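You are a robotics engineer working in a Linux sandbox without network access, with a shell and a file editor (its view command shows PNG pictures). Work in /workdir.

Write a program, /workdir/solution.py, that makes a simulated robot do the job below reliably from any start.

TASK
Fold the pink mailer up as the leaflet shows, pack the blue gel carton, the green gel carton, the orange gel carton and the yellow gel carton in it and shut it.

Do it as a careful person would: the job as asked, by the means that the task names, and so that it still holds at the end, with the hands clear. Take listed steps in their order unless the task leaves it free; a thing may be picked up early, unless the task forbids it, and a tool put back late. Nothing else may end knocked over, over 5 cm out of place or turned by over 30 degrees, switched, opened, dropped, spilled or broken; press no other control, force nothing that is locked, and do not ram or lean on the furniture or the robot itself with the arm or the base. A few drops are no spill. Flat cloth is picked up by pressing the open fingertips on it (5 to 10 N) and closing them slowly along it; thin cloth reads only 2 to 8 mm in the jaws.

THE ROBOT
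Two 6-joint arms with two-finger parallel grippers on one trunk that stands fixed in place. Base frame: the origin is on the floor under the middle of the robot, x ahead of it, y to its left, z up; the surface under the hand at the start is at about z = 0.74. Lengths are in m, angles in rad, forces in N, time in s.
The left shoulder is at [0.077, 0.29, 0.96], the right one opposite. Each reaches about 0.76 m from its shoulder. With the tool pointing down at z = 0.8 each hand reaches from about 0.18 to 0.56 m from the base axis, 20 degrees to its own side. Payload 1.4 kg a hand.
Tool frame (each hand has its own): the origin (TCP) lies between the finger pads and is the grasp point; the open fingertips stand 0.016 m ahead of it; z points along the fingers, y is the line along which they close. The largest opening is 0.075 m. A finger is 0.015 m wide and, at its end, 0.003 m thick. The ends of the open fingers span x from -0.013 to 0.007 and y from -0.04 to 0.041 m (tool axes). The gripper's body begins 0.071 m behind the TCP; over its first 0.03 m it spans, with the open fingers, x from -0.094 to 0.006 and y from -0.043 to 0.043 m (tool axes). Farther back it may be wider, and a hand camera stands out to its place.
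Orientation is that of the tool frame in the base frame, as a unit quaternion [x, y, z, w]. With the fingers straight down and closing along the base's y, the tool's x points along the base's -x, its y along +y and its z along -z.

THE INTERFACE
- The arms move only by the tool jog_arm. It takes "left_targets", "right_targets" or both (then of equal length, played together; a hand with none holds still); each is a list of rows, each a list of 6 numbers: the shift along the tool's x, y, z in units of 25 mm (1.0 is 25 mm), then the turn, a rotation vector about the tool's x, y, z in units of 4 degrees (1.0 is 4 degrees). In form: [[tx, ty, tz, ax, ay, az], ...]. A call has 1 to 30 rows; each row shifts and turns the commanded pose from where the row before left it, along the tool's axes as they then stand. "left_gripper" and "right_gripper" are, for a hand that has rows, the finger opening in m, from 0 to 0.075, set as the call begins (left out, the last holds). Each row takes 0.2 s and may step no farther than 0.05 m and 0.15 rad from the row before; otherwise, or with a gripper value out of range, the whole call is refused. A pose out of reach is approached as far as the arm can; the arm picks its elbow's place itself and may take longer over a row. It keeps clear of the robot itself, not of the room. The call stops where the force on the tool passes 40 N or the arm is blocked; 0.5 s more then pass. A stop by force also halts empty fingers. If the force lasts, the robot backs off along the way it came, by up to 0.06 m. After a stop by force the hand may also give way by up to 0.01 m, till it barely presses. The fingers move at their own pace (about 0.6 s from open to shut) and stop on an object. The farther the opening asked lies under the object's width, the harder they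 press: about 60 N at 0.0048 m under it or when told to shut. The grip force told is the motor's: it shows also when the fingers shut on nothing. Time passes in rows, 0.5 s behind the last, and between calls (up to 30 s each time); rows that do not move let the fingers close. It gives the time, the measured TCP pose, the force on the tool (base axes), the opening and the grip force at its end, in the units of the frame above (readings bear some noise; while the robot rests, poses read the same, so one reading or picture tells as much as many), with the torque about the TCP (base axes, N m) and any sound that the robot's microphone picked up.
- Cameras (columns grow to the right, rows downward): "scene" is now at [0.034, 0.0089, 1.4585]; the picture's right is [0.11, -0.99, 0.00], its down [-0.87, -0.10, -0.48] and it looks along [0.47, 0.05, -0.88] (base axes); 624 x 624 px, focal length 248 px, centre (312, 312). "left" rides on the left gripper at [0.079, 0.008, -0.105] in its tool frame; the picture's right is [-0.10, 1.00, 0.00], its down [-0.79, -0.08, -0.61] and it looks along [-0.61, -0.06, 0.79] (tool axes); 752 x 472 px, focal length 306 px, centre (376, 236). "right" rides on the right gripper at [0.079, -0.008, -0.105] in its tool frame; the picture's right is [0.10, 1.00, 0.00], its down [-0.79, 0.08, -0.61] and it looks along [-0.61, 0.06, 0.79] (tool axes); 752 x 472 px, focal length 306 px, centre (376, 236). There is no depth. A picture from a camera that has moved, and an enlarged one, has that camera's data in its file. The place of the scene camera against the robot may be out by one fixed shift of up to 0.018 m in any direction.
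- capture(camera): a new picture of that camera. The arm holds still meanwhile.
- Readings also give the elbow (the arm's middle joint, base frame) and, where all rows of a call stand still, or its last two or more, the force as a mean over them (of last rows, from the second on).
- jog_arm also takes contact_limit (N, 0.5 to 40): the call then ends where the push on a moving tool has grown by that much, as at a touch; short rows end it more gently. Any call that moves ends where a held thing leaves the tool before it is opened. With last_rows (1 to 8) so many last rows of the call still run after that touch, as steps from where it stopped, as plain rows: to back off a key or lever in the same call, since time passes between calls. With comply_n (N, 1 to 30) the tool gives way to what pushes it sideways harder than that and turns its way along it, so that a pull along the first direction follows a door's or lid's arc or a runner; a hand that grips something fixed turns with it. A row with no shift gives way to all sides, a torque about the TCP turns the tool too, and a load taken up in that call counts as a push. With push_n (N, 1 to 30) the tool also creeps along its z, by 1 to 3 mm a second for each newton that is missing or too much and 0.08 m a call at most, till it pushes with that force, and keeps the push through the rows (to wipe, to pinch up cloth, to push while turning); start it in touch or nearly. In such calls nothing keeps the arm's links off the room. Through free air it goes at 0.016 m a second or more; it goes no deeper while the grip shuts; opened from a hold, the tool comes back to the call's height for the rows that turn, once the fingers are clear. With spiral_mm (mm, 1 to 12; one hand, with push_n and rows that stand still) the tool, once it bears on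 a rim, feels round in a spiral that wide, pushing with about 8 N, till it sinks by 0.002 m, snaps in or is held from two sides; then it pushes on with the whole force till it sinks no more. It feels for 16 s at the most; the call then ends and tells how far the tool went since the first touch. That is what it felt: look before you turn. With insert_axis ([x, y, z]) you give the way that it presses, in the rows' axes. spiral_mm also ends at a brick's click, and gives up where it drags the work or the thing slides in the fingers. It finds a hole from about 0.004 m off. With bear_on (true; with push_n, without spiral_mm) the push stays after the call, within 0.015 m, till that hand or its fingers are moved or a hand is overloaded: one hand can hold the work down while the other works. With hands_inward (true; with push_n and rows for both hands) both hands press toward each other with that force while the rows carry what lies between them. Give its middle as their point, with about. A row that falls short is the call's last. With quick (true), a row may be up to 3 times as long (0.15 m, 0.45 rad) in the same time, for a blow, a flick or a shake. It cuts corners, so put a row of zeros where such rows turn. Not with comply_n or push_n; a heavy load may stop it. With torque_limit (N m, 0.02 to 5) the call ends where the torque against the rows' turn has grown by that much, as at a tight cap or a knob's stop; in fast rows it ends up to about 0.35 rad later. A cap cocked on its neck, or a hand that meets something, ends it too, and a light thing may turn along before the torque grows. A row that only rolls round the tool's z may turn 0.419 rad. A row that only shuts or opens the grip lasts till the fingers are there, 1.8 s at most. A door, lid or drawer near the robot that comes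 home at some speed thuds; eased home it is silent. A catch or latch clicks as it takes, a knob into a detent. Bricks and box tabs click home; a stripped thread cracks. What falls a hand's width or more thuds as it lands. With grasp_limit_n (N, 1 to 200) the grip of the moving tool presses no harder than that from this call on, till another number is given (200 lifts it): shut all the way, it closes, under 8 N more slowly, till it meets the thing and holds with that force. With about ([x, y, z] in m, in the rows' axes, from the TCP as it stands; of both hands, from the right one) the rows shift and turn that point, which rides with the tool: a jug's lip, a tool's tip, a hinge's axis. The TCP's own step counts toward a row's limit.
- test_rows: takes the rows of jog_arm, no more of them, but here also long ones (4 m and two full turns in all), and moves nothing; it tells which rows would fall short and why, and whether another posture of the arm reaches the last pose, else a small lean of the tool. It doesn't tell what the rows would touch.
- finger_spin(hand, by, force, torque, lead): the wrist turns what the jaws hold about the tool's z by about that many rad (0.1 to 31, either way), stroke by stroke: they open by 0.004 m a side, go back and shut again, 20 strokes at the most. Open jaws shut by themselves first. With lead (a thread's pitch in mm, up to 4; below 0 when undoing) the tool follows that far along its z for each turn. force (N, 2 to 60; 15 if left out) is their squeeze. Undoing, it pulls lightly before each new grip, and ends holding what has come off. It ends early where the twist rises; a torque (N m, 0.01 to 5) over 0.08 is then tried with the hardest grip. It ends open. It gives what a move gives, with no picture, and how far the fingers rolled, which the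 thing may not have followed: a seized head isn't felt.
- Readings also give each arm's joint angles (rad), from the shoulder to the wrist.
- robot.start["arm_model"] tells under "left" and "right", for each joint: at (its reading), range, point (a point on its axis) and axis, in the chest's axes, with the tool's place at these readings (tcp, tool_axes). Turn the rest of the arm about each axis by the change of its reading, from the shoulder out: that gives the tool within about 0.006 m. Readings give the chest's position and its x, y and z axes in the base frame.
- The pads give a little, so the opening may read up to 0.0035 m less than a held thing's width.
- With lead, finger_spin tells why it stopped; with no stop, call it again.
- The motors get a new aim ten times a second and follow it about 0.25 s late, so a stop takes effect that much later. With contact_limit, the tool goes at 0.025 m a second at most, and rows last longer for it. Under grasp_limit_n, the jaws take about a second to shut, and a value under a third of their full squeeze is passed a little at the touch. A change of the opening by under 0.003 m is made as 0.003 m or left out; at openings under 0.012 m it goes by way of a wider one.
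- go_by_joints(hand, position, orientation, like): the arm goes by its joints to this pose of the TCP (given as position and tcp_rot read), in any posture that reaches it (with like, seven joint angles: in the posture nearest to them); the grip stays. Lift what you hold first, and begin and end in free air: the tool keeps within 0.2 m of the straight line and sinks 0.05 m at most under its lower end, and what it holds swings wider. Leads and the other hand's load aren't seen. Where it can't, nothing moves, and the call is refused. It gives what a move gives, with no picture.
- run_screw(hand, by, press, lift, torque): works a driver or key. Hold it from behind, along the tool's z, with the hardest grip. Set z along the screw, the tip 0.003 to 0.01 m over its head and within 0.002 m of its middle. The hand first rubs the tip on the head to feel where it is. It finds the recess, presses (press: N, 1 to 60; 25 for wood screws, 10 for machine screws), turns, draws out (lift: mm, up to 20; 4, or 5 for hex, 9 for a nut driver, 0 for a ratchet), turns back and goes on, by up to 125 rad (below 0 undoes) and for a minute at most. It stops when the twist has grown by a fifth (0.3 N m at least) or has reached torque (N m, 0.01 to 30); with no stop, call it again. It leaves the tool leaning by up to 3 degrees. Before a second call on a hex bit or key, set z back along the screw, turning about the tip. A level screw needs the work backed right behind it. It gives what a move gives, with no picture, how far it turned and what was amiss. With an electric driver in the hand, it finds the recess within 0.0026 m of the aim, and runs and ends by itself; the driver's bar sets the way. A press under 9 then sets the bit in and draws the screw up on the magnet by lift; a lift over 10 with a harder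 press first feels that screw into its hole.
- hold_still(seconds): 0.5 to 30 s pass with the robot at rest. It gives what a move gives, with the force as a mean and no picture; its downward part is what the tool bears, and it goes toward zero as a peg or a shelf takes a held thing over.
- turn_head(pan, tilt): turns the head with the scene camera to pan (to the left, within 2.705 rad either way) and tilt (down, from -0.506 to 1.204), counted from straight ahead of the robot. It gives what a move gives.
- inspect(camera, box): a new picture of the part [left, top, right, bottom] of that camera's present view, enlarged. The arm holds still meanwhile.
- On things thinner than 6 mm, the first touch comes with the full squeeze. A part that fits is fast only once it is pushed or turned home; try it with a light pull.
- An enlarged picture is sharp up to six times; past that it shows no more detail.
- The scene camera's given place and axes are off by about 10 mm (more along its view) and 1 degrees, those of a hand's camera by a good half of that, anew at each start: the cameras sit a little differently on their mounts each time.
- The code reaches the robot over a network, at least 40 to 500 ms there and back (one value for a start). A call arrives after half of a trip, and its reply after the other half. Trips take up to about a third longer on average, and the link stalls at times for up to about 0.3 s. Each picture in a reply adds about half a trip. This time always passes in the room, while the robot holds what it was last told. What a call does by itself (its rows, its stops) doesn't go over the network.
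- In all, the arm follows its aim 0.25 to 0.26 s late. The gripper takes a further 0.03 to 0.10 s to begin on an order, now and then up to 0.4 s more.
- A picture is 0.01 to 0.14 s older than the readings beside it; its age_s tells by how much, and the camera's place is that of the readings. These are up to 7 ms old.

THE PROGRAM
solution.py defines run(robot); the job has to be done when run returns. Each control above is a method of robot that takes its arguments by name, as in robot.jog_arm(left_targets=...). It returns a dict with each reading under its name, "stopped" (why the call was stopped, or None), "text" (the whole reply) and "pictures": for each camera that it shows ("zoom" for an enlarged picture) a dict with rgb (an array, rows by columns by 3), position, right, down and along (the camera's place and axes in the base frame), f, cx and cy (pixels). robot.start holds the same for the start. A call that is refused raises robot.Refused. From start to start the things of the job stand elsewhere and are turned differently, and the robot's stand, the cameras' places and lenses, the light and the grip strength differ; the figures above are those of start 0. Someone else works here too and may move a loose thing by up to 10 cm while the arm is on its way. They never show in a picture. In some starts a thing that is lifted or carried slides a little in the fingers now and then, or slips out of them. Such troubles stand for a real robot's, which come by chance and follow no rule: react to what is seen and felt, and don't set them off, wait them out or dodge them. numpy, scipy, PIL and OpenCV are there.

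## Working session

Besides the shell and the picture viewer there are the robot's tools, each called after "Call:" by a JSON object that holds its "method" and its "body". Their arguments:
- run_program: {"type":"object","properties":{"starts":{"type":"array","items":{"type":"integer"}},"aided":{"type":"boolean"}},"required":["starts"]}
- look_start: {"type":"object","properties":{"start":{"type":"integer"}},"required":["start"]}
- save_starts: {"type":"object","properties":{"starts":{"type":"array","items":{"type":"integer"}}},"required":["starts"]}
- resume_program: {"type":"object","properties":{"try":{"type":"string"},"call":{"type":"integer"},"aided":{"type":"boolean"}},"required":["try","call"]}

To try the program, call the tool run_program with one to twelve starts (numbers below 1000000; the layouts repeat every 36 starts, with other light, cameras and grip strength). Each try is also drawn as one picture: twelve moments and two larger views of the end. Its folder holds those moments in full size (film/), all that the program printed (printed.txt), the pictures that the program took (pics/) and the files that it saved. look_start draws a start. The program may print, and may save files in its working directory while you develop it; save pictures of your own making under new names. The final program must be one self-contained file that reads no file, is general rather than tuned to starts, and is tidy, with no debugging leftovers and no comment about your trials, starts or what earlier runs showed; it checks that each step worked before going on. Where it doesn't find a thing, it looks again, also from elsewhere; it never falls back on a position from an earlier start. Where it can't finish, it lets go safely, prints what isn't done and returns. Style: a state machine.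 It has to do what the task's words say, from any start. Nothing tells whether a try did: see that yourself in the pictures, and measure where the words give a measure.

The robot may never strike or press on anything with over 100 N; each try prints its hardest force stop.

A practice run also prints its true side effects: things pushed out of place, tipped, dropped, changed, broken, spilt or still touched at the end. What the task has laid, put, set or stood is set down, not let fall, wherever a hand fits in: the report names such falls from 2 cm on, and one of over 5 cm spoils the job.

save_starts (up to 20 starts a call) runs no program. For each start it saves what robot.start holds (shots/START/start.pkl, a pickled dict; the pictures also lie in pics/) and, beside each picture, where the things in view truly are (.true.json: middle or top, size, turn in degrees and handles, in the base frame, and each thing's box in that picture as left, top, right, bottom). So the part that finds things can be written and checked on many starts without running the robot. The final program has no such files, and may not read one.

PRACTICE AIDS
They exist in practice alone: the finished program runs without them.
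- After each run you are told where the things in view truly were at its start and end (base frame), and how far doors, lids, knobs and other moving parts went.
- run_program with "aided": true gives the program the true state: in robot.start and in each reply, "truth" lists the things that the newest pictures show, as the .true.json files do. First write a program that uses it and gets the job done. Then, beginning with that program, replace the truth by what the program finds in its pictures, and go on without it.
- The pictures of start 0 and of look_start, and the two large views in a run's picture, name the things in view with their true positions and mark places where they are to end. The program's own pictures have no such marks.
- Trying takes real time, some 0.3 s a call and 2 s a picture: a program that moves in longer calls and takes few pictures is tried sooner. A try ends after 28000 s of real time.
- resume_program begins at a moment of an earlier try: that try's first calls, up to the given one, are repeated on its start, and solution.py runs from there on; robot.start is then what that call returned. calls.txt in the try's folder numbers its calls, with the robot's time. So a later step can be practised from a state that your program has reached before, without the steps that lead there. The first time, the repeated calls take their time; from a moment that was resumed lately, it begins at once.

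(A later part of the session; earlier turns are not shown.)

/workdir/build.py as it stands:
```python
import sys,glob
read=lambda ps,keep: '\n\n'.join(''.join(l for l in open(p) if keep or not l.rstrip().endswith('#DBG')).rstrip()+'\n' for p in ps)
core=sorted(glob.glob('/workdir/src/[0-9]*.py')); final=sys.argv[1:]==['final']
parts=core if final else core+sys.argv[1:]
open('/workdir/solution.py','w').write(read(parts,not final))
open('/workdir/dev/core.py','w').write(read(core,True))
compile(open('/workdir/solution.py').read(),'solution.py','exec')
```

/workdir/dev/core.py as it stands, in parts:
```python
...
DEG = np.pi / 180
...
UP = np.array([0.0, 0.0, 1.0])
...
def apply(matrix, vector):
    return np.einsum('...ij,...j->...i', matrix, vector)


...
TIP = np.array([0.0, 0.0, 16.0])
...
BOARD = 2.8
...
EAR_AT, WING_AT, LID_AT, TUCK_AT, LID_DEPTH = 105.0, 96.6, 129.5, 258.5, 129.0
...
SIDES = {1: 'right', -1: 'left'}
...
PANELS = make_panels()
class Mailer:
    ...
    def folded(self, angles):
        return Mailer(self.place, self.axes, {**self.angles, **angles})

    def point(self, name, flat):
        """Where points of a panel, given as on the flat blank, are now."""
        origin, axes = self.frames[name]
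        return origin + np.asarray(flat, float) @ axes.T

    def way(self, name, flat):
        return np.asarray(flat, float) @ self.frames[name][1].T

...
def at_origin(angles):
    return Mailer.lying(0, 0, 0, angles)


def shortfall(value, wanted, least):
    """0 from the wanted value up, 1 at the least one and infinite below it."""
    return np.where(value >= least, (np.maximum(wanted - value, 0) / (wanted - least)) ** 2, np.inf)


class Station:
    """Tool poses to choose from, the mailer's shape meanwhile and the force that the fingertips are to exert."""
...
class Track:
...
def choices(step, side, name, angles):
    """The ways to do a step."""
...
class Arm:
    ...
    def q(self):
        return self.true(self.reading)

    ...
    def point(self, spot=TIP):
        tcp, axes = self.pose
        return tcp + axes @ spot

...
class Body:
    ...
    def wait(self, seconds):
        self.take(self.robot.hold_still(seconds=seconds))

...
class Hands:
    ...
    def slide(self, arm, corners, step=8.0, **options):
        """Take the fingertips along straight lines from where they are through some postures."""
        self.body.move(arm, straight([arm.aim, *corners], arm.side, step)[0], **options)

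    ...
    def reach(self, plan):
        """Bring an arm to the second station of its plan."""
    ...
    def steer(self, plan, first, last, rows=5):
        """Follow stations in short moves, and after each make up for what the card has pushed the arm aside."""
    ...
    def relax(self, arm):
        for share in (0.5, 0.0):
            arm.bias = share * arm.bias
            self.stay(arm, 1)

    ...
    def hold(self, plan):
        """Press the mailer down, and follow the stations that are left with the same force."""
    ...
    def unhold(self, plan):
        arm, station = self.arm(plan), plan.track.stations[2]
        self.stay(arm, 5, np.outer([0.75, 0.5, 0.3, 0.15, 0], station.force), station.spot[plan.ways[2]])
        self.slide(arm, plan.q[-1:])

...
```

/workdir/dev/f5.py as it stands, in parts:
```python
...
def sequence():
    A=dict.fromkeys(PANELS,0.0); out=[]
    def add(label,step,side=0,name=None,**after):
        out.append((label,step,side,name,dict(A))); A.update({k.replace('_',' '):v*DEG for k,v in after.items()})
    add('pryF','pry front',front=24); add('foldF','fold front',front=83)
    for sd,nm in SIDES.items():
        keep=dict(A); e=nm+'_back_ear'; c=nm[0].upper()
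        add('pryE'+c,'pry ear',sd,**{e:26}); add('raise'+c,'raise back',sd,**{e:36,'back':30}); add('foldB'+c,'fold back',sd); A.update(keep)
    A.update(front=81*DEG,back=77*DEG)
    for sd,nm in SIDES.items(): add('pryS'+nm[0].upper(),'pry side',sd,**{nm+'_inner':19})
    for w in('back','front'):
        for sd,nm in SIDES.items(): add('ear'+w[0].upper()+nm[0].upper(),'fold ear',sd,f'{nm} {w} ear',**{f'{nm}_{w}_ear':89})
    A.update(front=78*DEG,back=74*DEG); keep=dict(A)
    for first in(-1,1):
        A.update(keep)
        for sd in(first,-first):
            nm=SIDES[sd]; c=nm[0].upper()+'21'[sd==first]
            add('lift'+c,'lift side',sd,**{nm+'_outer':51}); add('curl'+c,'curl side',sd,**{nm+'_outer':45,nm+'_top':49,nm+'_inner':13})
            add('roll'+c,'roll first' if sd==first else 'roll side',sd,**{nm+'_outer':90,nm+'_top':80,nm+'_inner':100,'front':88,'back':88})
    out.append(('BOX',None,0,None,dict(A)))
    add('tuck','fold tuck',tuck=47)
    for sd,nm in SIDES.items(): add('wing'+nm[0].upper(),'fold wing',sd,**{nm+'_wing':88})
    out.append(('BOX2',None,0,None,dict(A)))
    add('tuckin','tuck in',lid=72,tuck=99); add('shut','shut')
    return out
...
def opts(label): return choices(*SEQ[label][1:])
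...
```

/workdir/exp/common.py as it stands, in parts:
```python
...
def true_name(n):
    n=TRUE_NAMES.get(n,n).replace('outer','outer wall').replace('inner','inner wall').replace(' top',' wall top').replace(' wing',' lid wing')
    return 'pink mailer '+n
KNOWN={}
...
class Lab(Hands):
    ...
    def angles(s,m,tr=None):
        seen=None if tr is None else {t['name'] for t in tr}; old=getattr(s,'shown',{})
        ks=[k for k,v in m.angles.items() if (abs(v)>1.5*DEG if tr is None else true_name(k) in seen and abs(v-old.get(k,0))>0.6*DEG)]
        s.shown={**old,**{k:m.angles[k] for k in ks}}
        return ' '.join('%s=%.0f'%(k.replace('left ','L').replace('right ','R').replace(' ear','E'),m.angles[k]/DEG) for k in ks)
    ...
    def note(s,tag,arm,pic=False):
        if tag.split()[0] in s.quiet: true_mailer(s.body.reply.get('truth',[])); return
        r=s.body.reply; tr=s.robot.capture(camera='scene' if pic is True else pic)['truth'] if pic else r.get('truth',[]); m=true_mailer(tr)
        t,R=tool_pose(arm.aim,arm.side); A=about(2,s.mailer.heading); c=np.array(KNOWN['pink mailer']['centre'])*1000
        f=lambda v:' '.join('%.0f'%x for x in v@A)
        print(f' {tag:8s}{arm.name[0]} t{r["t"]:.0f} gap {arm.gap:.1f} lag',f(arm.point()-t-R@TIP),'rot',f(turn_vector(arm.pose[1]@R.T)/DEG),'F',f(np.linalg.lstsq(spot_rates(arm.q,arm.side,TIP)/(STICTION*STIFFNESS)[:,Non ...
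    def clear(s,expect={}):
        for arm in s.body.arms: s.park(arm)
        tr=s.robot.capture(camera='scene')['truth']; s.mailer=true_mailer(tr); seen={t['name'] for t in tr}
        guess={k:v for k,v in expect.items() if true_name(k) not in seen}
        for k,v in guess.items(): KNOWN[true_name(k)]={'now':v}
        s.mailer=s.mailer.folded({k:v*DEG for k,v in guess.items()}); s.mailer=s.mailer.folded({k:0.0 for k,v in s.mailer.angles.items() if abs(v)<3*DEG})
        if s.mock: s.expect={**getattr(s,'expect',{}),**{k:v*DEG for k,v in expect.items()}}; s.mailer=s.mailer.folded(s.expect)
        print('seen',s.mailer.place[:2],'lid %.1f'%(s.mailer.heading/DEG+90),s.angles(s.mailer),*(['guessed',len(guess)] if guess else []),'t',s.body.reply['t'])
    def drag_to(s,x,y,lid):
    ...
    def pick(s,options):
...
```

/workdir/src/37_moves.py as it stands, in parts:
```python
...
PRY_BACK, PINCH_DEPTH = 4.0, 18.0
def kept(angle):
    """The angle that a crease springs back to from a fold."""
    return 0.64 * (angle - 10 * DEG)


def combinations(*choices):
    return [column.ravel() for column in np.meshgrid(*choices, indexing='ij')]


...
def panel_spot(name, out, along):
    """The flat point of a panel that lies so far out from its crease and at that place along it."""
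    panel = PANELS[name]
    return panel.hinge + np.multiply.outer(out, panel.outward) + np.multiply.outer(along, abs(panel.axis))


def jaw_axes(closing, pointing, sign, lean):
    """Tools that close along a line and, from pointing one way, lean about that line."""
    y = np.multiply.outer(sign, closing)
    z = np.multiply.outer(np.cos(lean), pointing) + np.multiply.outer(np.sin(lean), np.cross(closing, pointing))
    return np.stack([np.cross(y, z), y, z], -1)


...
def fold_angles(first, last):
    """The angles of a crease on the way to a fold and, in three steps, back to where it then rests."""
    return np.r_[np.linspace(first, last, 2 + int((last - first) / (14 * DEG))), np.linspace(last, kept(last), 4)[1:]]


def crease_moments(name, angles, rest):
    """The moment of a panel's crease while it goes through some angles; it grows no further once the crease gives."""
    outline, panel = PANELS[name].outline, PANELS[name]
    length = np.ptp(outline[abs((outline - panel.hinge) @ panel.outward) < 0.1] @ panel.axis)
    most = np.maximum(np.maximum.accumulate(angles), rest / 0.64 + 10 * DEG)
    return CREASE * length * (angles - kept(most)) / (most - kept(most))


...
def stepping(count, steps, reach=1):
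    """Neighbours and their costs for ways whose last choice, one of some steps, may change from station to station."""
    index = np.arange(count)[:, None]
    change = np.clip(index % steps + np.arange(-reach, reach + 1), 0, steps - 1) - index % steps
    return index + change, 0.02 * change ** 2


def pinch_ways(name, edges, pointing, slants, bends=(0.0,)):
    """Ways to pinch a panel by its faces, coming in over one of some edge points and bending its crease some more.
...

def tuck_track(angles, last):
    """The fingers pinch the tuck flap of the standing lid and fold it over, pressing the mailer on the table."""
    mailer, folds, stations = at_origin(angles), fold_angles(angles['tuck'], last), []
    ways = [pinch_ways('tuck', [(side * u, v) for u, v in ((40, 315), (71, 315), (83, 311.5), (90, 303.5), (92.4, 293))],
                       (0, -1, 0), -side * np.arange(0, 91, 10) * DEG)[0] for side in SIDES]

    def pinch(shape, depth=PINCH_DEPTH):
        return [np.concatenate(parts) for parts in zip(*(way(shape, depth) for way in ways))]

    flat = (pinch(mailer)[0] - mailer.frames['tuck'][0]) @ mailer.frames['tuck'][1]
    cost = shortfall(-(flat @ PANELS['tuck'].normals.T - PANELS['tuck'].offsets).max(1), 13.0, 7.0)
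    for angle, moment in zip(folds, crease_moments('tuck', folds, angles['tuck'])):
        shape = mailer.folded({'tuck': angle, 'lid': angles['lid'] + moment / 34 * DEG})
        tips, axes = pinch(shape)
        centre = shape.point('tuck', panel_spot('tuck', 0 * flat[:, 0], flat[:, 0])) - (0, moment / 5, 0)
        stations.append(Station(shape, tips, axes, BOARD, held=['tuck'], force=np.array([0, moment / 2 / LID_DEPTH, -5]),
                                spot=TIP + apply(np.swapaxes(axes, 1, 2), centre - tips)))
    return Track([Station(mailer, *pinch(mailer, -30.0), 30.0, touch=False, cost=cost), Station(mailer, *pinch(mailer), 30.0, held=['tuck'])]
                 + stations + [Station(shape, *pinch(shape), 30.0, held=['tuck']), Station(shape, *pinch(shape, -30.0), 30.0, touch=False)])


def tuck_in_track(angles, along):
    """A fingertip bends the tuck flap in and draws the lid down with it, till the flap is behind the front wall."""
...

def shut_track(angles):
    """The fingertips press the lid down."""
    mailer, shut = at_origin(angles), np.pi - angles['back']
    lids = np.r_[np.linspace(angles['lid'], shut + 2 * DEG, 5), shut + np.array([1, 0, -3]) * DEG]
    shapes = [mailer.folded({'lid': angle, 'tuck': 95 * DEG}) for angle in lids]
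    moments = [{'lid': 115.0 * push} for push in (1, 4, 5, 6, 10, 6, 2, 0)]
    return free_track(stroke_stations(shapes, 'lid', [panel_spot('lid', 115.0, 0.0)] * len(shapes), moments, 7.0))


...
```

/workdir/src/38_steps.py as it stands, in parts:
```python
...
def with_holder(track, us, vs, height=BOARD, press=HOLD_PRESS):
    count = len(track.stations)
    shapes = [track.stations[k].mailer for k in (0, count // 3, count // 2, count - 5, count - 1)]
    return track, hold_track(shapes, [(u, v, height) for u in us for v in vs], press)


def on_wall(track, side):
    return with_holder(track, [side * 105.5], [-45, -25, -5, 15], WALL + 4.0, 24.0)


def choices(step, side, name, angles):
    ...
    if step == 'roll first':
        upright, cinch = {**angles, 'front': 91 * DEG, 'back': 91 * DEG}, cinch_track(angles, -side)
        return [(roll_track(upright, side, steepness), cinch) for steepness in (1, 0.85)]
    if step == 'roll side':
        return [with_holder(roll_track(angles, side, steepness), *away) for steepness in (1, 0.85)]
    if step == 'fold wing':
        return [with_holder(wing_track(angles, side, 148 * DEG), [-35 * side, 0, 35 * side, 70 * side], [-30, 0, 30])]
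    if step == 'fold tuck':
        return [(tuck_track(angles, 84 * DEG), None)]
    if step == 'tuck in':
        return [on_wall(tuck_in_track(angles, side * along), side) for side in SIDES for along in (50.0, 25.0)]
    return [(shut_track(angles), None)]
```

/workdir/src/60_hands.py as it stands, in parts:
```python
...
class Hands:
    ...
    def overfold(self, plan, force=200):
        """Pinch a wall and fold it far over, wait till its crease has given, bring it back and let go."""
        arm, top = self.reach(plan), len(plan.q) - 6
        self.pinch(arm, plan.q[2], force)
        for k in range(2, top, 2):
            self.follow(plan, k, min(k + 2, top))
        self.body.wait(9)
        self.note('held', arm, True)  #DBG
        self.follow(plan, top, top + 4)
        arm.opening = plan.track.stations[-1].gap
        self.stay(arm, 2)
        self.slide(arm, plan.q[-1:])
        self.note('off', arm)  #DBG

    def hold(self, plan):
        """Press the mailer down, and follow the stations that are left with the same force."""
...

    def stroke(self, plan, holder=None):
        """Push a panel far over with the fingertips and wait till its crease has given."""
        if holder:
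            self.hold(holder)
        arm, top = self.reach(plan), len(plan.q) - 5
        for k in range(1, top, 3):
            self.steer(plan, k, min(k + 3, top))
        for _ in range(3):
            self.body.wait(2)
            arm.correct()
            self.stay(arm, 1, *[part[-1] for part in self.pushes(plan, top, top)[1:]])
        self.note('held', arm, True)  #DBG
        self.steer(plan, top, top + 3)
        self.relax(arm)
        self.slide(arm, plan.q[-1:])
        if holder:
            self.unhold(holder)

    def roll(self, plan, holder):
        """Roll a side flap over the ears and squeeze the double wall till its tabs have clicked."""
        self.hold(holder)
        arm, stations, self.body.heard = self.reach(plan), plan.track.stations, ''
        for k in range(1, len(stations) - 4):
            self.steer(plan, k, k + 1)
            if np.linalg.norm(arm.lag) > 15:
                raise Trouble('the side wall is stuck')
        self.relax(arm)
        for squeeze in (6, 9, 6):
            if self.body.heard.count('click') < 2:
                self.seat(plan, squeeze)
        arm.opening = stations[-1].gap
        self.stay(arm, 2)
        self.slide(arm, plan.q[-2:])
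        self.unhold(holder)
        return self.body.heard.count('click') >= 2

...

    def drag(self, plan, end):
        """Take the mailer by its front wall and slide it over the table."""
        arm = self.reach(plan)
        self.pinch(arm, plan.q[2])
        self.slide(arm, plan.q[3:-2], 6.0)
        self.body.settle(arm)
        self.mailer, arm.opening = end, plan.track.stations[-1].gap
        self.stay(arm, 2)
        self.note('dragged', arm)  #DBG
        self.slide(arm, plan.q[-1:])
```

```bash
cd /workdir
cat > exp/a.py <<'EOF'
BOX={'front':89,'back':89,**{f'{s} {k}':v for s in('left','right') for k,v in {'outer':90,'top':82,'inner':98,'front ear':90,'back ear':90}.items()}}
def steps(lab):
    C=lambda step,sd=0,n=None:lab.pick(choices(step,sd,n,lab.mailer.angles))
    lab.clear({**BOX,'tuck':42,'left wing':88,'right wing':91})
    lab.quiet=('touch','pinch')
    plan,holder=C('tuck in')
    lab.hold(holder); arm,top=lab.reach(plan),len(plan.q)-5
    for k in range(1,top):
        lab.steer(plan,k,k+1); print('      want',[round(plan.track.stations[k+1].mailer.angles[n]/DEG) for n in('lid','tuck')])
    lab.note('held',arm,True); lab.body.wait(6)
    for k in range(top,top+3): lab.steer(plan,k,k+1)
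    lab.relax(arm); lab.slide(arm,plan.q[-1:]); lab.note('off',arm,True); lab.unhold(holder)
    lab.clear(BOX)
def run(robot):
    lab=Lab(robot)
    try: steps(lab)
    except Trouble as e: print('TROUBLE',e)
EOF
python3 build.py exp/common.py exp/a.py; python3 dev/mock.py 7 @444,0,0 | cut -c1-150 | grep -v "^ \|^seen"; tail -2 runs/051_start7/calls.txt
```

```text
plan left cost 0.03 tip [ 50.   51.6 221.1] z [ 5.4  2.2 -8.1] x [-8.4  0.7 -5.4]
plan right cost 0.44 tip [105.5 -45.   67.1] z [-3.7  1.7 -9.1] x [-0.3 -9.9 -1.7]
start 7 sim 77 calls 40 cpu 3.7
823 1875.9 s jog_arm
824 1876.4 s capture
```

Call:
{"method": "resume_program", "body": {"try": "051_start7", "call": 823, "aided": true}}

```text
start 7: the program ran to its end; ended at 1976 s after 49 calls; force stops 0; side effects: none; picture: runs/052_start7/film.png
truly, at the start (base frame, m): pink mailer middle [0.402, -0.069, 0.741], turned -71.0 degrees; blue gel carton middle [0.419, -0.454, 0.766], turned -90.0 degrees; pink mailer inside top [0.406, -0.068, 0.743], turned -71.0 degrees; green gel carton middle [0.489, -0.457, 0.766], turned -95.0 degrees; orange gel carton middle [0.559, -0.461, 0.766], turned -92.0 degrees; yellow gel carton middle [0.629, -0.465, 0.766], turned -96.0 degrees; pink mailer front wall middle [0.309, -0.1, 0.741], turned to 0.0 degrees (shut 90.0, open 0.0); pink mailer left front ear middle [0.267, 0.028, 0.741], turned to -0.0 degrees (shut 90.0, open 0.0); pink mailer left outer wall middle [0.357, 0.064, 0.741], turned to 0.0 degrees (shut 90.0, open 0.0); pink mailer left wall top middle [0.346, 0.097, 0.741], turned to 0.0 degrees (shut 90.0, open 0.0); pink mailer left inner wall middle [0.335, 0.129, 0.741], turned to 0.0 degrees (shut 90.0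, open 0.0); pink mailer right front ear middle [0.353, -0.227, 0.741], turned to -0.0 degrees (shut 90.0, open 0.0); pink mailer back wall middle [0.495, -0.038, 0.741], turned to -0.0 degrees (shut 90.0, open 0.0); pink mailer left back ear middle [0.451, 0.09, 0.741], turned to 0.0 degrees (shut 90.0, open 0.0); pink mailer right outer wall middle [0.446, -0.202, 0.741], turned to 0.0 degrees (shut 90.0, open 0.0); pink mailer right wall top middle [0.458, -0.235, 0.741], turned to 0.0 degrees (shut 90.0, open 0.0)
truly, at the end (base frame, m): pink mailer middle [0.476, 0.037, 0.741], turned -108.0 degrees; blue gel carton middle [0.419, -0.454, 0.766], turned -90.0 degrees; green gel carton middle [0.489, -0.457, 0.766], turned -95.0 degrees; orange gel carton middle [0.559, -0.461, 0.766], turned -92.0 degrees; yellow gel carton middle [0.629, -0.465, 0.766], turned -96.0 degrees; carton board middle [0.524, -0.459, 0.744], turned -93.0 degrees
truly, parts that move: pink mailer front wall turns from 90 (shut) to 0 (open) degrees: 0 at the start, 0 to 90.5 on the way, 90.1 at the end; pink mailer left front ear turns from 90 (shut) to 0 (open) degrees: -0 at the start, -0 to -0 on the way, -0 at the end; pink mailer left outer wall turns from 90 (shut) to 0 (open) degrees: 0 at the start, 0 to 89.6 on the way, 89.6 at the end; pink mailer left wall top turns from 90 (shut) to 0 (open) degrees: 0 at the start, 0 to 91.7 on the way, 91.7 at the end; pink mailer left inner wall turns from 90 (shut) to 0 (open) degrees: 0 at the start, 0 to 94.6 on the way, 94.6 at the end; pink mailer right front ear turns from 90 (shut) to 0 (open) degrees: -0 at the start, -0 to -0 on the way, -0 at the end; pink mailer back wall turns from 90 (shut) to 0 (open) degrees: -0 at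 the start, -0 to 91.2 on the way, 91.1 at the end; pink mailer left back ear turns from 90 (shut) to 0 (open) degrees: 0 at the start, 0 to 0 on the way, 0 at the end
seen [444.   2.] lid 0.0 front=89 back=89 tuck=42 RfrontE=90 RbackE=90 Router=90 Rtop=82 Rinner=98 Rwing=91 LfrontE=90 LbackE=90 Louter=90 Ltop=82 Linner=98 Lwing=88 guessed 15 t 1879.0
plan left cost 0.02 tip [ 50.   51.6 221.1] z [ 5.4  2.2 -8.1] x [-8.4  0.7 -5.4]
plan right cost 0.44 tip [105.5 -45.   67.1] z [-3.7  1.7 -9.1] x [-0.3 -9.9 -1.7]
 hold    r t1896 gap 0.0 lag 3 -4 -5 rot -1 -1 -0 F -1 0 -26 | front=90 lid=-1 Rtop=81 Rinner=99 Rwing=92 Ltop=85 Linner=95 | moved 0 0 1 -0
 at 2    l t1913 gap 0.0 lag -0 1 -2 rot -0 0 0 F 0 0 0 | lid=-0 Lwing=79 | moved 0 0 1 -0
      want [0, 42]
 at 3    l t1915 gap 0.0 lag -10 0 -19 rot -1 3 1 F -0 -1 -2 | back=91 lid=10 tuck=47 | moved 0 0 1 -0
      want [0, 65]
 at 4    l t1917 gap 0.0 lag -9 6 -6 rot 0 2 1 F 1 -1 -2 |  | moved 0 0 -0 -0
      want [0, 87]
 at 5    l t1920 gap 0.0 lag -4 4 8 rot 1 0 1 F 3 -1 -5 | lid=15 | moved 0 0 1 -0
      want [5, 110]
 at 6    l t1923 gap 0.0 lag 1 4 8 rot 1 -1 -0 F 5 1 -9 | lid=26 Lwing=81 | moved 1 -0 1 -0
      want [16, 110]
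 at 7    l t1927 gap 0.0 lag 2 -19 -13 rot -3 1 -1 F 3 2 -7 | lid=51 Ltop=92 Lwing=88 | moved 1 -0 -0 -1
      want [27, 110]
 at 8    l t1930 gap 0.0 lag 1 8 -4 rot 1 -1 0 F -1 -1 -1 | lid=52 | moved 1 -0 1 -1
      want [38, 110]
 at 9    l t1934 gap 0.0 lag -4 2 -0 rot -0 1 0 F -2 -3 2 | lid=64 | moved 1 -0 1 -1
      want [50, 110]
 at 10   l t1937 gap 0.0 lag 3 5 6 rot 1 -1 0 F 1 0 -2 | lid=72 | moved 1 -0 1 -1
      want [61, 110]
 at 11   l t1941 gap 0.0 lag 3 5 6 rot 1 -1 0 F 1 0 -3 | lid=84 Lwing=89 | moved 1 -0 1 -1
      want [72, 109]
 held    l t1941 gap 0.0 lag 3 5 6 rot 1 -1 0 F 1 0 -3 |  | moved 1 -0 1 -1
 at 12   l t1950 gap 0.0 lag 8 -8 1 rot -1 -1 -2 F -2 -3 2 | lid=86 tuck=45 | moved 1 -0 1 -1
 at 13   l t1951 gap 0.0 lag 4 -13 -5 rot -2 -0 -2 F -3 -3 3 |  | moved 1 -0 1 -1
 at 14   l t1952 gap 0.0 lag 3 -14 -7 rot -3 0 -2 F -3 -3 4 | lid=85 | moved 1 -0 1 -1
 off     l t1956 gap 0.0 lag 3 1 3 rot 0 -1 -0 F -4 -4 5 | lid=71 | moved 1 -0 1 -1
seen [476.  37.] lid -18.0 front=89 back=89 lid=71 tuck=45 RfrontE=90 RbackE=90 Router=90 Rtop=82 Rinner=98 Rwing=92 LfrontE=90 LbackE=90 Louter=90 Ltop=82 Linner=98 Lwing=89 guessed 12 t 1974.8
```

View /workdir/runs/052_start7/film.png

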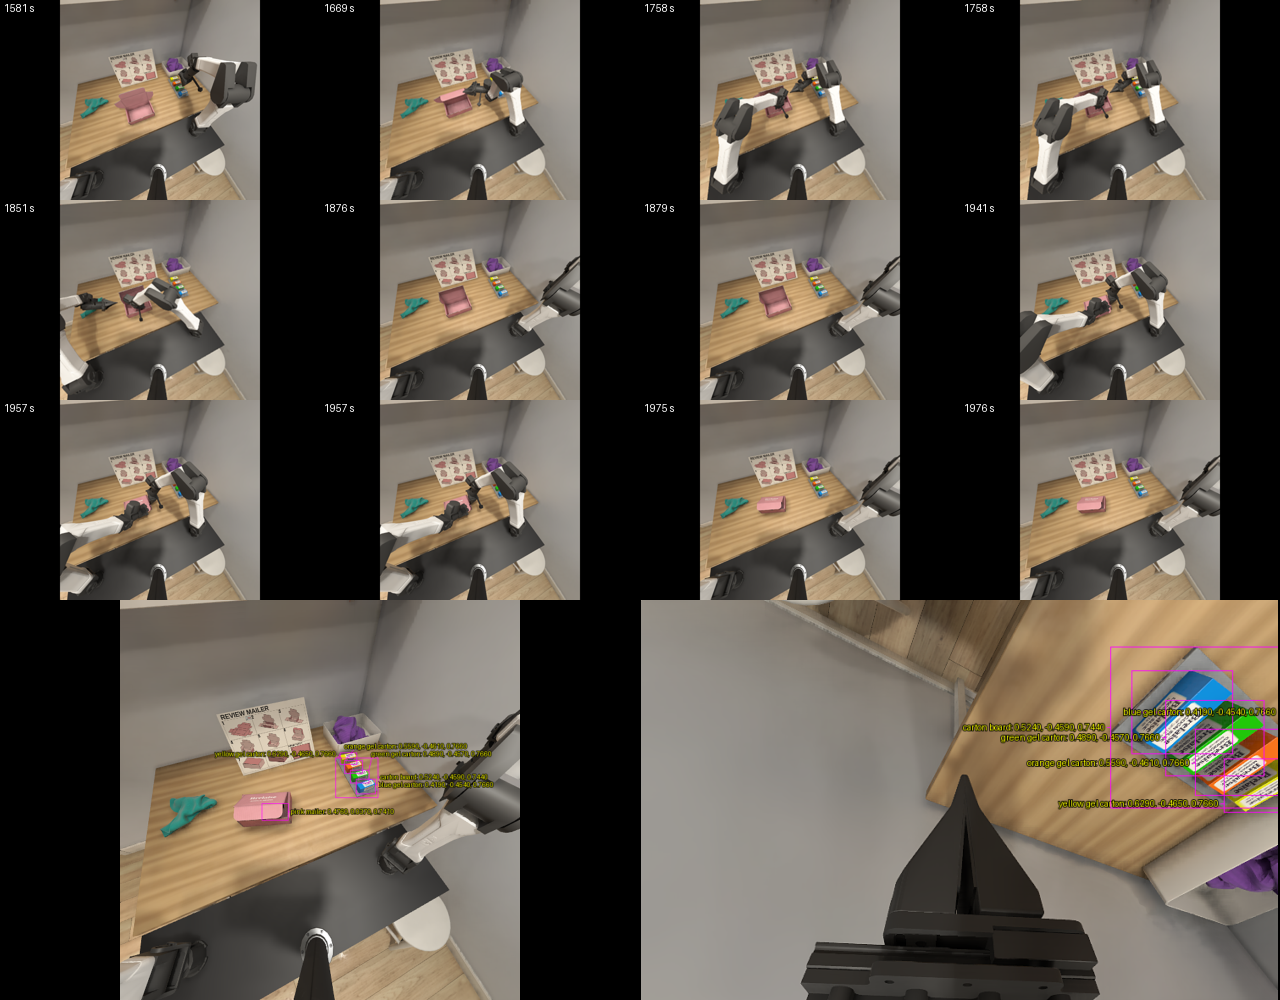

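```bash
cd /workdir
cd dev; python3 - <<'EOF'
from f5 import *
t=opts('tuckin')[0][0]
for s in t.stations[2:]: print([round(s.mailer.angles[n]/DEG) for n in('lid','tuck')],s.force)
EOF
```

```text
[0, 47] [0. 0. 0.]
[0, 68] [-0.   0.9 -4.9]
[0, 89] [ 0.   1.6 -7.2]
[5, 110] [-0.   1.3 -7.1]
[16, 110] [-0.   1.8 -7.3]
[28, 110] [-0.   3.2 -6.8]
[39, 110] [ 0.   4.5 -6.1]
[50, 110] [ 0.   5.6 -5.1]
[62, 110] [-0.   6.5 -3.9]
[73, 109] [-0.   6.9 -2.5]
[73, 106] [ 0.   4.4 -1.7]
[73, 103] [-0.   2.  -0.8]
[73, 99] [0. 0. 0.]
[73, 99] [0. 0. 0.]
```

```bash
cd /workdir
python3 - <<'EOF'
p='src/37_moves.py'; s=open(p).read()
a=s.index('def tuck_track'); b=s.index('def shut_track')
s=s[:a]+'''def tuck_track(angles, last, lean):
    """The fingers pinch the tuck flap and fold it over; they push the lid back, since the wrist can't turn that far."""
    mailer, folds, stations = at_origin(angles), fold_angles(angles['tuck'], last), []
    ways = [pinch_ways('tuck', [(side * u, v) for u, v in ((0, 315), (40, 315), (71, 315), (83, 311.5), (90, 303.5))],
                       (0, -1, 0), -side * np.arange(0, 81, 10) * DEG)[0] for side in SIDES]

    def pinch(shape, depth=PINCH_DEPTH):
        return [np.concatenate(parts) for parts in zip(*(way(shape, depth) for way in ways))]

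    flat = (pinch(mailer)[0] - mailer.frames['tuck'][0]) @ mailer.frames['tuck'][1]
    cost = shortfall(-(flat @ PANELS['tuck'].normals.T - PANELS['tuck'].offsets).max(1), 13.0, 7.0)
    leans = np.r_[np.interp(folds[:-3], [last - 2 * lean, last], [-angles['lid'], lean]), np.linspace(lean, kept(lean), 4)[1:]]
    for fold, back, own, lid in zip(folds, leans, crease_moments('tuck', folds, angles['tuck']), crease_moments('lid', leans, 0.0)):
        shape = mailer.folded({'tuck': fold, 'lid': -back})
        tips, axes = pinch(shape)
        centre = shape.point('lid', panel_spot('lid', np.full(len(flat), LID_DEPTH * lid / max(own + lid, 1.0)), flat[:, 0]))
        stations.append(Station(shape, tips, axes, BOARD, held=['tuck'], force=-(own + lid) / LID_DEPTH * shape.way('lid', UP),
                                spot=TIP + apply(np.swapaxes(axes, 1, 2), centre - tips)))
    return Track([Station(mailer, *pinch(mailer, -30.0), 30.0, touch=False, cost=cost), Station(mailer, *pinch(mailer), 30.0, held=['tuck'])]
                 + stations + [Station(shape, *pinch(shape), 30.0, held=['tuck']), Station(shape, *pinch(shape, -30.0), 30.0, touch=False)])


# Angles of the lid and the tuck flap; how far behind their crease one finger lies on the lid; the angle between the
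# lid and the line of closing; the opening; the pushes on the lid and on the flap.
CLOSING = [(15, 106, 22, 77, 42.5, 2.4, 3.8), (33, 108, 29, 67, 42.5, 2.8, 4.1), (50, 112, 37, 60, 42.5, 3.8, 4.8),
           (61, 114, 40, 55, 42.5, 5.0, 5.3), (71, 114, 45, 38.5, 42.5, 6.0, 6.5), (77, 97, 32, 22, 62, 5.0, 0),
           (85, 92, 30, 16, 62, 6.0, 0), (92, 88, 30, 10, 62, 7.0, 0), (90, 90, 30, 12, 62, 0, 0)]


def closing_track(angles):
    """The open fingers straddle the crease of the tuck flap; one brings the lid down, the other keeps the flap bent in."""
    mailer, first = at_origin(angles), angles['lid'] / DEG + 9
    sign, along, lean = combinations([1, -1], [-40.0, -20.0, 0.0, 20.0, 40.0], np.arange(-56, 57, 8) * DEG)
    rows = [row for row in CLOSING if row[0] > first + 8]
    start = [np.interp(first, [-5] + [row[0] for row in CLOSING], [value] + [row[k] for row in CLOSING])
             for k, value in enumerate((-5, 106, 16.3, 84, 42.5, 2.4, 3.8))]
    stations = []
    for lid, tuck, behind, slope, gap, on_lid, on_tuck in [(first, *start[1:])] + rows:
        shape = mailer.folded({'lid': lid * DEG, 'tuck': tuck * DEG})
        closing = shape.way('lid', (0, np.cos(slope * DEG), np.sin(slope * DEG)))
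        axes = jaw_axes(closing, shape.way('lid', (0, -np.sin(slope * DEG), np.cos(slope * DEG))), sign, lean)
        corner = 5.5 * abs(np.sin(lean))[:, None] * shape.way('lid', (0, np.sin(slope * DEG), -np.cos(slope * DEG)))
        tips = shape.point('lid', panel_spot('lid', LID_DEPTH - behind, along) - UP * BOARD / 2) + closing * gap / 2 + corner
        if not stations:
            out = np.linalg.norm(tips[0] - corner[0] + closing * gap / 2 - shape.point('tuck', panel_spot('tuck', 0.0, along[0])))
            spot = panel_spot('tuck', out, 0.0)
            for share in (0, 0.5):
                early = mailer.folded({name: angles[name] + share * (shape.angles[name] - angles[name]) for name in ('lid', 'tuck')})
                place = tips + early.point('tuck', spot) - shape.point('tuck', spot) - 4 * closing
                if not share:
                    stations = [Station(early, place - 12 * early.way('tuck', UP) - 22 * axes[:, :, 2], axes, gap + 8, touch=False),
                                Station(early, place - 7 * early.way('tuck', UP), axes, gap + 8, cost=(along / 60) ** 2)]
                stations.append(Station(early, place, axes, gap + 8, held=['tuck'], force=share * on_tuck * early.way('tuck', UP)))
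        stations.append(Station(shape, tips, axes, gap, held=['lid', 'tuck'], cost=0.1 * lean ** 2,
                                force=on_lid * shape.way('lid', UP) + on_tuck * shape.way('tuck', UP)))
    return Track(stations + [Station(shape, tips + UP * 45, axes, gap, touch=False)], *stepping(len(lean), 15))


'''+s[b:]
open(p,'w').write(s)
p='src/38_steps.py'; s=open(p).read()
s=s.replace("[(tuck_track(angles, 84 * DEG), None)]","[with_holder(tuck_track(angles, 122 * DEG, lean * DEG), [-70, -35, 0, 35, 70], [-35, -10]) for lean in (32, 42)]")
s=s.replace('''    if step == 'tuck in':
        return [on_wall(tuck_in_track(angles, side * along), side) for side in SIDES for along in (50.0, 25.0)]
''','''    if step == 'close':
        return [(closing_track(angles), None)]
''')
open(p,'w').write(s)
p='dev/f5.py'; s=open(p).read()
s=s.replace("'fold tuck',tuck=47","'fold tuck',tuck=70,lid=-14").replace("add('tuckin','tuck in',lid=72,tuck=99)","add('close','close',lid=80,tuck=95)")
open(p,'w').write(s)
EOF
python3 build.py; cd dev; python3 f5.py 'tuck,wing,close' "[(300,0),(370,0),(440,0),(300,120),(370,120),(440,120),(340,220)]" "[-30,0,30,60]"
```

```text
tuck 0.4s [128, 128]; wingR 0.6s [720]; wingL 0.6s [720]; close 0.0s [134]; 
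                      tuck   wingR   wingL   close
 300    0 lid -30    0.41R   0.34R   0.03L   0.01R 0.7s
 300    0 lid   0    0.12L   0.00R   0.00L    -    0.7s
 300    0 lid  30    0.41L   0.03R   0.34L   0.01L 0.7s
 300    0 lid  60     -       -      0.26L   0.01L 0.5s
 370    0 lid -30    0.04R   0.33R   0.05L   0.01R 0.7s
 370    0 lid   0    0.02R   0.01R   0.01L   0.02R 0.6s
 370    0 lid  30    0.04L   0.05R   0.33L   0.01L 0.7s
 370    0 lid  60    0.02L    -      0.11L   0.00L 0.7s
 440    0 lid -30    0.07R   0.25R    -      0.01R 0.5s
 440    0 lid   0    0.02L   0.03R   0.03L    -    0.5s
 440    0 lid  30    0.07L    -      0.28L   0.01L 0.5s
 440    0 lid  60    0.08L    -      0.06L   0.01L 0.9s
 300  120 lid -30     -      0.16R    -       -    0.7s
 300  120 lid   0    0.39L   0.01R   0.02L    -    0.9s
 300  120 lid  30     -      0.03R   0.03L   0.01L 0.9s
 300  120 lid  60     -       -      0.59L   0.00L 1.0s
 370  120 lid -30     -      0.10R    -      0.01R 0.6s
 370  120 lid   0    0.06R   0.01R   0.05L   0.03R 0.7s
 370  120 lid  30     -      0.03R   0.05L   0.01L 0.5s
 370  120 lid  60     -       -      0.33L   0.00L 0.7s
 440  120 lid -30    0.05R   0.07R    -      0.02R 0.4s
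 440  120 lid   0    0.01R   0.03R   0.08L    -    0.4s
 440  120 lid  30    0.21L    -      0.18L   0.01L 0.5s
 440  120 lid  60    0.37L    -      0.24L   0.00L 0.5s
 340  220 lid -30    0.04R   0.09R    -      0.05R 0.8s
 340  220 lid   0    0.01R   0.19R   0.11L    -    0.4s
 340  220 lid  30    0.15L   0.03R   0.18L   0.01L 0.6s
 340  220 lid  60     -      0.86L   0.30L   0.00L 0.8s
```

```bash
cd /workdir; python3 - <<'EOF'
p='src/60_hands.py'; s=open(p).read()
s=s.replace('''    def stroke(self, plan, holder=None):
        """Push a panel far over with the fingertips and wait till its crease has given."""
        if holder:
            self.hold(holder)
''','''    def work(self, action, plan, holder=None):
        """Carry out a plan, with the other hand holding the mailer if there is a plan for that."""
        if holder:
            self.hold(holder)
        result = action(plan)
        if holder:
            self.unhold(holder)
        return result

    def stroke(self, plan):
        """Push a panel far over with the fingertips and wait till its crease has given."""
''').replace('''        self.slide(arm, plan.q[-1:])
        if holder:
            self.unhold(holder)
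''','''        self.slide(arm, plan.q[-1:])
''').replace('''    def roll(self, plan, holder):''','''    def roll(self, plan):''').replace('''till its tabs have clicked."""
        self.hold(holder)
''','''till its tabs have clicked."""
''').replace('''        self.slide(arm, plan.q[-2:])
        self.unhold(holder)
''','''        self.slide(arm, plan.q[-2:])
''')
s=s.replace('''    def drag(self, plan, end):''','''    def close(self, plan):
        """Bring the lid down with its tuck flap bent in, and press it home."""
        arm, home = self.reach(plan), len(plan.q) - 3
        for k in range(1, home):
            self.steer(plan, k, k + 1)
        self.body.wait(10)
        self.note('held', arm, True)  #DBG
        self.steer(plan, home, home + 1)
        self.relax(arm)
        self.slide(arm, plan.q[-1:])

    def drag(self, plan, end):''')
open(p,'w').write(s)
EOF
cat > exp/a.py <<'EOF'
BOX={'front':89,'back':89,**{f'{s} {k}':v for s in('left','right') for k,v in {'outer':90,'top':82,'inner':98,'front ear':90,'back ear':90}.items()}}
def steps(lab):
    C=lambda step,sd=0,n=None:lab.pick(choices(step,sd,n,lab.mailer.angles))
    lab.clear(BOX)
    lab.quiet=('touch','hold','pinch')
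    lab.work(lab.overfold,*C('fold tuck')); lab.clear({**BOX,'tuck':70,'lid':-14})
    lab.quiet=('touch','hold','pinch','at')
    for sd in(1,-1):
        lab.work(lab.stroke,*C('fold wing',sd)); lab.clear({**BOX,SIDES[sd]+' wing':88})
        print({k:round(KNOWN[true_name(k)]['now']) for k in('lid','tuck','left wing','right wing') if true_name(k) in KNOWN})
def run(robot):
    lab=Lab(robot)
    try: steps(lab)
    except Trouble as e: print('TROUBLE',e)
EOF
python3 - <<'EOF'
p='/workdir/exp/common.py'; s=open(p).read()
s=s.replace("s.angles(s.mailer),*(","' '.join(w for w in s.angles(s.mailer).split() if not(s.mailer.angles['left outer']>1.5<s.mailer.angles['right outer'] and re.search('front|back|outer|top|inner',w))),*(")
s=s.replace("guess={k:v for k,v in expect.items() if true_name(k) not in seen}","guess={k:v for k,v in expect.items() if true_name(k) not in seen and (s.mock or abs(KNOWN.get(true_name(k),{}).get('now',999)-v)>25)}")
open(p,'w').write(s)
EOF
python3 build.py exp/common.py exp/a.py; python3 dev/mock.py 7 @378,0,0 | cut -c1-150 | grep -v "^ "
```

```text
seen [378.   0.] lid 0.0  guessed 12 t 7.6000000000000005
plan right cost 0.01 tip [ 73.1  70.5 230.8] z [-9.4 -0.1 -3.4] x [ 3.4 -0.2 -9.4]
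plan left cost 0.00 tip [-70.  -10.    3.7] z [-2.2  3.4 -9.1] x [ 2.6 -8.8 -3.9]
seen [378.   0.] lid 0.0 lid=-14 tuck=70 guessed 14 t 83.80000000000001
plan right cost 0.01 tip [138.6  91.3 119.3] z [-7.2 -1.7 -6.7] x [-6.9  0.7  7.2]
plan left cost 0.01 tip [-35.  -30.    2.5] z [ 1.8  1.  -9.8] x [-9.8  0.1 -1.8]
seen [378.   0.] lid 0.0 lid=-14 tuck=70 Rwing=88 guessed 13 t 155.1
{'lid': -14, 'tuck': 70, 'right wing': 88}
plan left cost 0.01 tip [-138.6   91.3  119.3] z [ 7.2 -1.7 -6.7] x [6.9 0.7 7.2]
plan right cost 0.01 tip [ 35.  -30.    2.5] z [-1.8  1.  -9.8] x [ 9.8  0.1 -1.8]
seen [378.   0.] lid 0.0 lid=-14 tuck=70 Rwing=88 Lwing=88 guessed 13 t 221.39999999999998
{'lid': -14, 'tuck': 70, 'left wing': 88, 'right wing': 88}
start 7 sim 221 calls 91 cpu 9.3
```

Call:
{"method": "resume_program", "body": {"try": "050_start7", "call": 702, "aided": true}}

```text
start 7: the program ran to its end; ended at 1876 s after 120 calls; force stops 0; side effects: none; picture: runs/053_start7/film.png
truly, at the start (base frame, m): pink mailer middle [0.402, -0.069, 0.741], turned -71.0 degrees; blue gel carton middle [0.419, -0.454, 0.766], turned -90.0 degrees; pink mailer inside top [0.406, -0.068, 0.743], turned -71.0 degrees; green gel carton middle [0.489, -0.457, 0.766], turned -95.0 degrees; orange gel carton middle [0.559, -0.461, 0.766], turned -92.0 degrees; yellow gel carton middle [0.629, -0.465, 0.766], turned -96.0 degrees; pink mailer front wall middle [0.309, -0.1, 0.741], turned to 0.0 degrees (shut 90.0, open 0.0); pink mailer left front ear middle [0.267, 0.028, 0.741], turned to -0.0 degrees (shut 90.0, open 0.0); pink mailer left outer wall middle [0.357, 0.064, 0.741], turned to 0.0 degrees (shut 90.0, open 0.0); pink mailer left wall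 top middle [0.346, 0.097, 0.741], turned to 0.0 degrees (shut 90.0, open 0.0); pink mailer left inner wall middle [0.335, 0.129, 0.741], turned to 0.0 degrees (shut 90.0, open 0.0); pink mailer right front ear middle [0.353, -0.227, 0.741], turned to -0.0 degrees (shut 90.0, open 0.0); pink mailer back wall middle [0.495, -0.038, 0.741], turned to -0.0 degrees (shut 90.0, open 0.0); pink mailer left back ear middle [0.451, 0.09, 0.741], turned to 0.0 degrees (shut 90.0, open 0.0); pink mailer right outer wall middle [0.446, -0.202, 0.741], turned to 0.0 degrees (shut 90.0, open 0.0); pink mailer right wall top middle [0.458, -0.235, 0.741], turned to 0.0 degrees (shut 90.0, open 0.0)
truly, at the end (base frame, m): pink mailer middle [0.378, -0.002, 0.741], turned -90.0 degrees; blue gel carton middle [0.419, -0.454, 0.766], turned -90.0 degrees; pink mailer inside top [0.382, -0.002, 0.743], turned -90.0 degrees; green gel carton middle [0.489, -0.457, 0.766], turned -95.0 degrees; orange gel carton middle [0.559, -0.461, 0.766], turned -92.0 degrees; yellow gel carton middle [0.629, -0.465, 0.766], turned -96.0 degrees; carton board middle [0.524, -0.459, 0.744], turned -93.0 degrees
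truly, parts that move: pink mailer front wall turns from 90 (shut) to 0 (open) degrees: 0 at the start, 0 to 89.5 on the way, 89.5 at the end; pink mailer left front ear turns from 90 (shut) to 0 (open) degrees: -0 at the start, -0 to -0 on the way, -0 at the end; pink mailer left outer wall turns from 90 (shut) to 0 (open) degrees: 0 at the start, 0 to 89.6 on the way, 89.6 at the end; pink mailer left wall top turns from 90 (shut) to 0 (open) degrees: 0 at the start, 0 to 84.7 on the way, 84.7 at the end; pink mailer left inner wall turns from 90 (shut) to 0 (open) degrees: 0 at the start, 0 to 94.6 on the way, 94.6 at the end; pink mailer right front ear turns from 90 (shut) to 0 (open) degrees: -0 at the start, -0 to -0 on the way, -0 at the end; pink mailer back wall turns from 90 (shut) to 0 (open) degrees: -0 at the start, -0 to 91.2 on the way, 89.1 at the end; pink mailer left back ear turns from 90 (shut) to 0 (open) degrees: 0 at the start, 0 to 0 on the way, 0 at the end
seen [378.  -2.] lid 0.0  guessed 12 t 1589.7
plan right cost 0.01 tip [ 78.4  70.4 223.2] z [-6.4 -0.1 -7.7] x [-7.7  0.1  6.4]
plan left cost 0.00 tip [-70.  -10.    3.7] z [-2.2  3.4 -9.1] x [ 2.6 -8.8 -3.9]
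 at 4    r t1634 gap 2.3 lag -0 -0 1 rot 0 0 0 F -2 4 -1 | lid=2 tuck=24 Rinner=99 Rwing=1 Ltop=85 Linner=95 | moved 0 0 -0 1
 at 6    r t1637 gap 2.3 lag 3 5 1 rot 1 -0 -1 F -2 5 -1 | back=87 lid=-5 tuck=52 Rtop=81 | moved 0 0 -0 -0
 at 8    r t1640 gap 2.3 lag 3 4 2 rot 1 -0 -1 F -0 4 -1 | back=84 lid=-14 tuck=78 | moved 0 0 -0 -0
 at 10   r t1642 gap 2.3 lag 3 4 4 rot 1 -0 -1 F -1 4 -2 | lid=-26 tuck=105 | moved 0 0 -0 -0
 at 11   r t1644 gap 2.3 lag 3 2 5 rot 1 -0 -1 F -1 4 -2 | lid=-32 tuck=118 | moved 0 0 -0 -0
 held    r t1654 gap 2.3 lag 3 3 4 rot 2 -0 -1 F -1 3 -3 | tuck=118 | moved 0 0 -0 0
 at 15   r t1659 gap 2.3 lag -0 2 2 rot 1 -0 0 F 0 -1 -0 | back=88 lid=-19 tuck=72 | moved 0 0 -0 0
 off     r t1663 gap 30.0 lag -1 0 1 rot 0 -0 -0 F 3 -3 1 | lid=-16 tuck=70 | moved 0 0 -0 0
seen [378.  -2.] lid 0.0 lid=-16 tuck=70 t 1684.2
plan right cost 0.01 tip [138.6  95.7 117.6] z [-8.7  0.  -5. ] x [-4.8 -3.1  8.2]
plan left cost 0.02 tip [-35.    0.    3.6] z [-2.2  3.4 -9.1] x [ 7.7 -5.2 -3.8]
 held    r t1744 gap 0.0 lag -1 1 -1 rot 0 -0 0 F -2 1 -0 | back=88 lid=-22 tuck=62 Rwing=154 | moved 0 0 -0 0
seen [378.  -2.] lid 0.0 lid=-17 tuck=62 Rwing=94 t 1774.5
{'lid': -17, 'tuck': 62, 'left wing': 0, 'right wing': 94}
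plan left cost 0.01 tip [-138.6   96.5  117.3] z [ 9.4  1.7 -3.1] x [-2.  -4.8 -8.5]
plan right cost 0.01 tip [35.   0.   3.7] z [ 0.   4.1 -9.1] x [ 3.1 -8.7 -3.9]
 held    l t1843 gap 0.0 lag 1 0 -2 rot 0 0 0 F -0 -0 -0 | back=88 lid=-23 tuck=61 Lwing=149 | moved 0 0 -0 0
seen [378.  -2.] lid 0.0 lid=-17 tuck=61 Rwing=92 Lwing=88 t 1874.7
{'lid': -17, 'tuck': 61, 'left wing': 88, 'right wing': 92}
```

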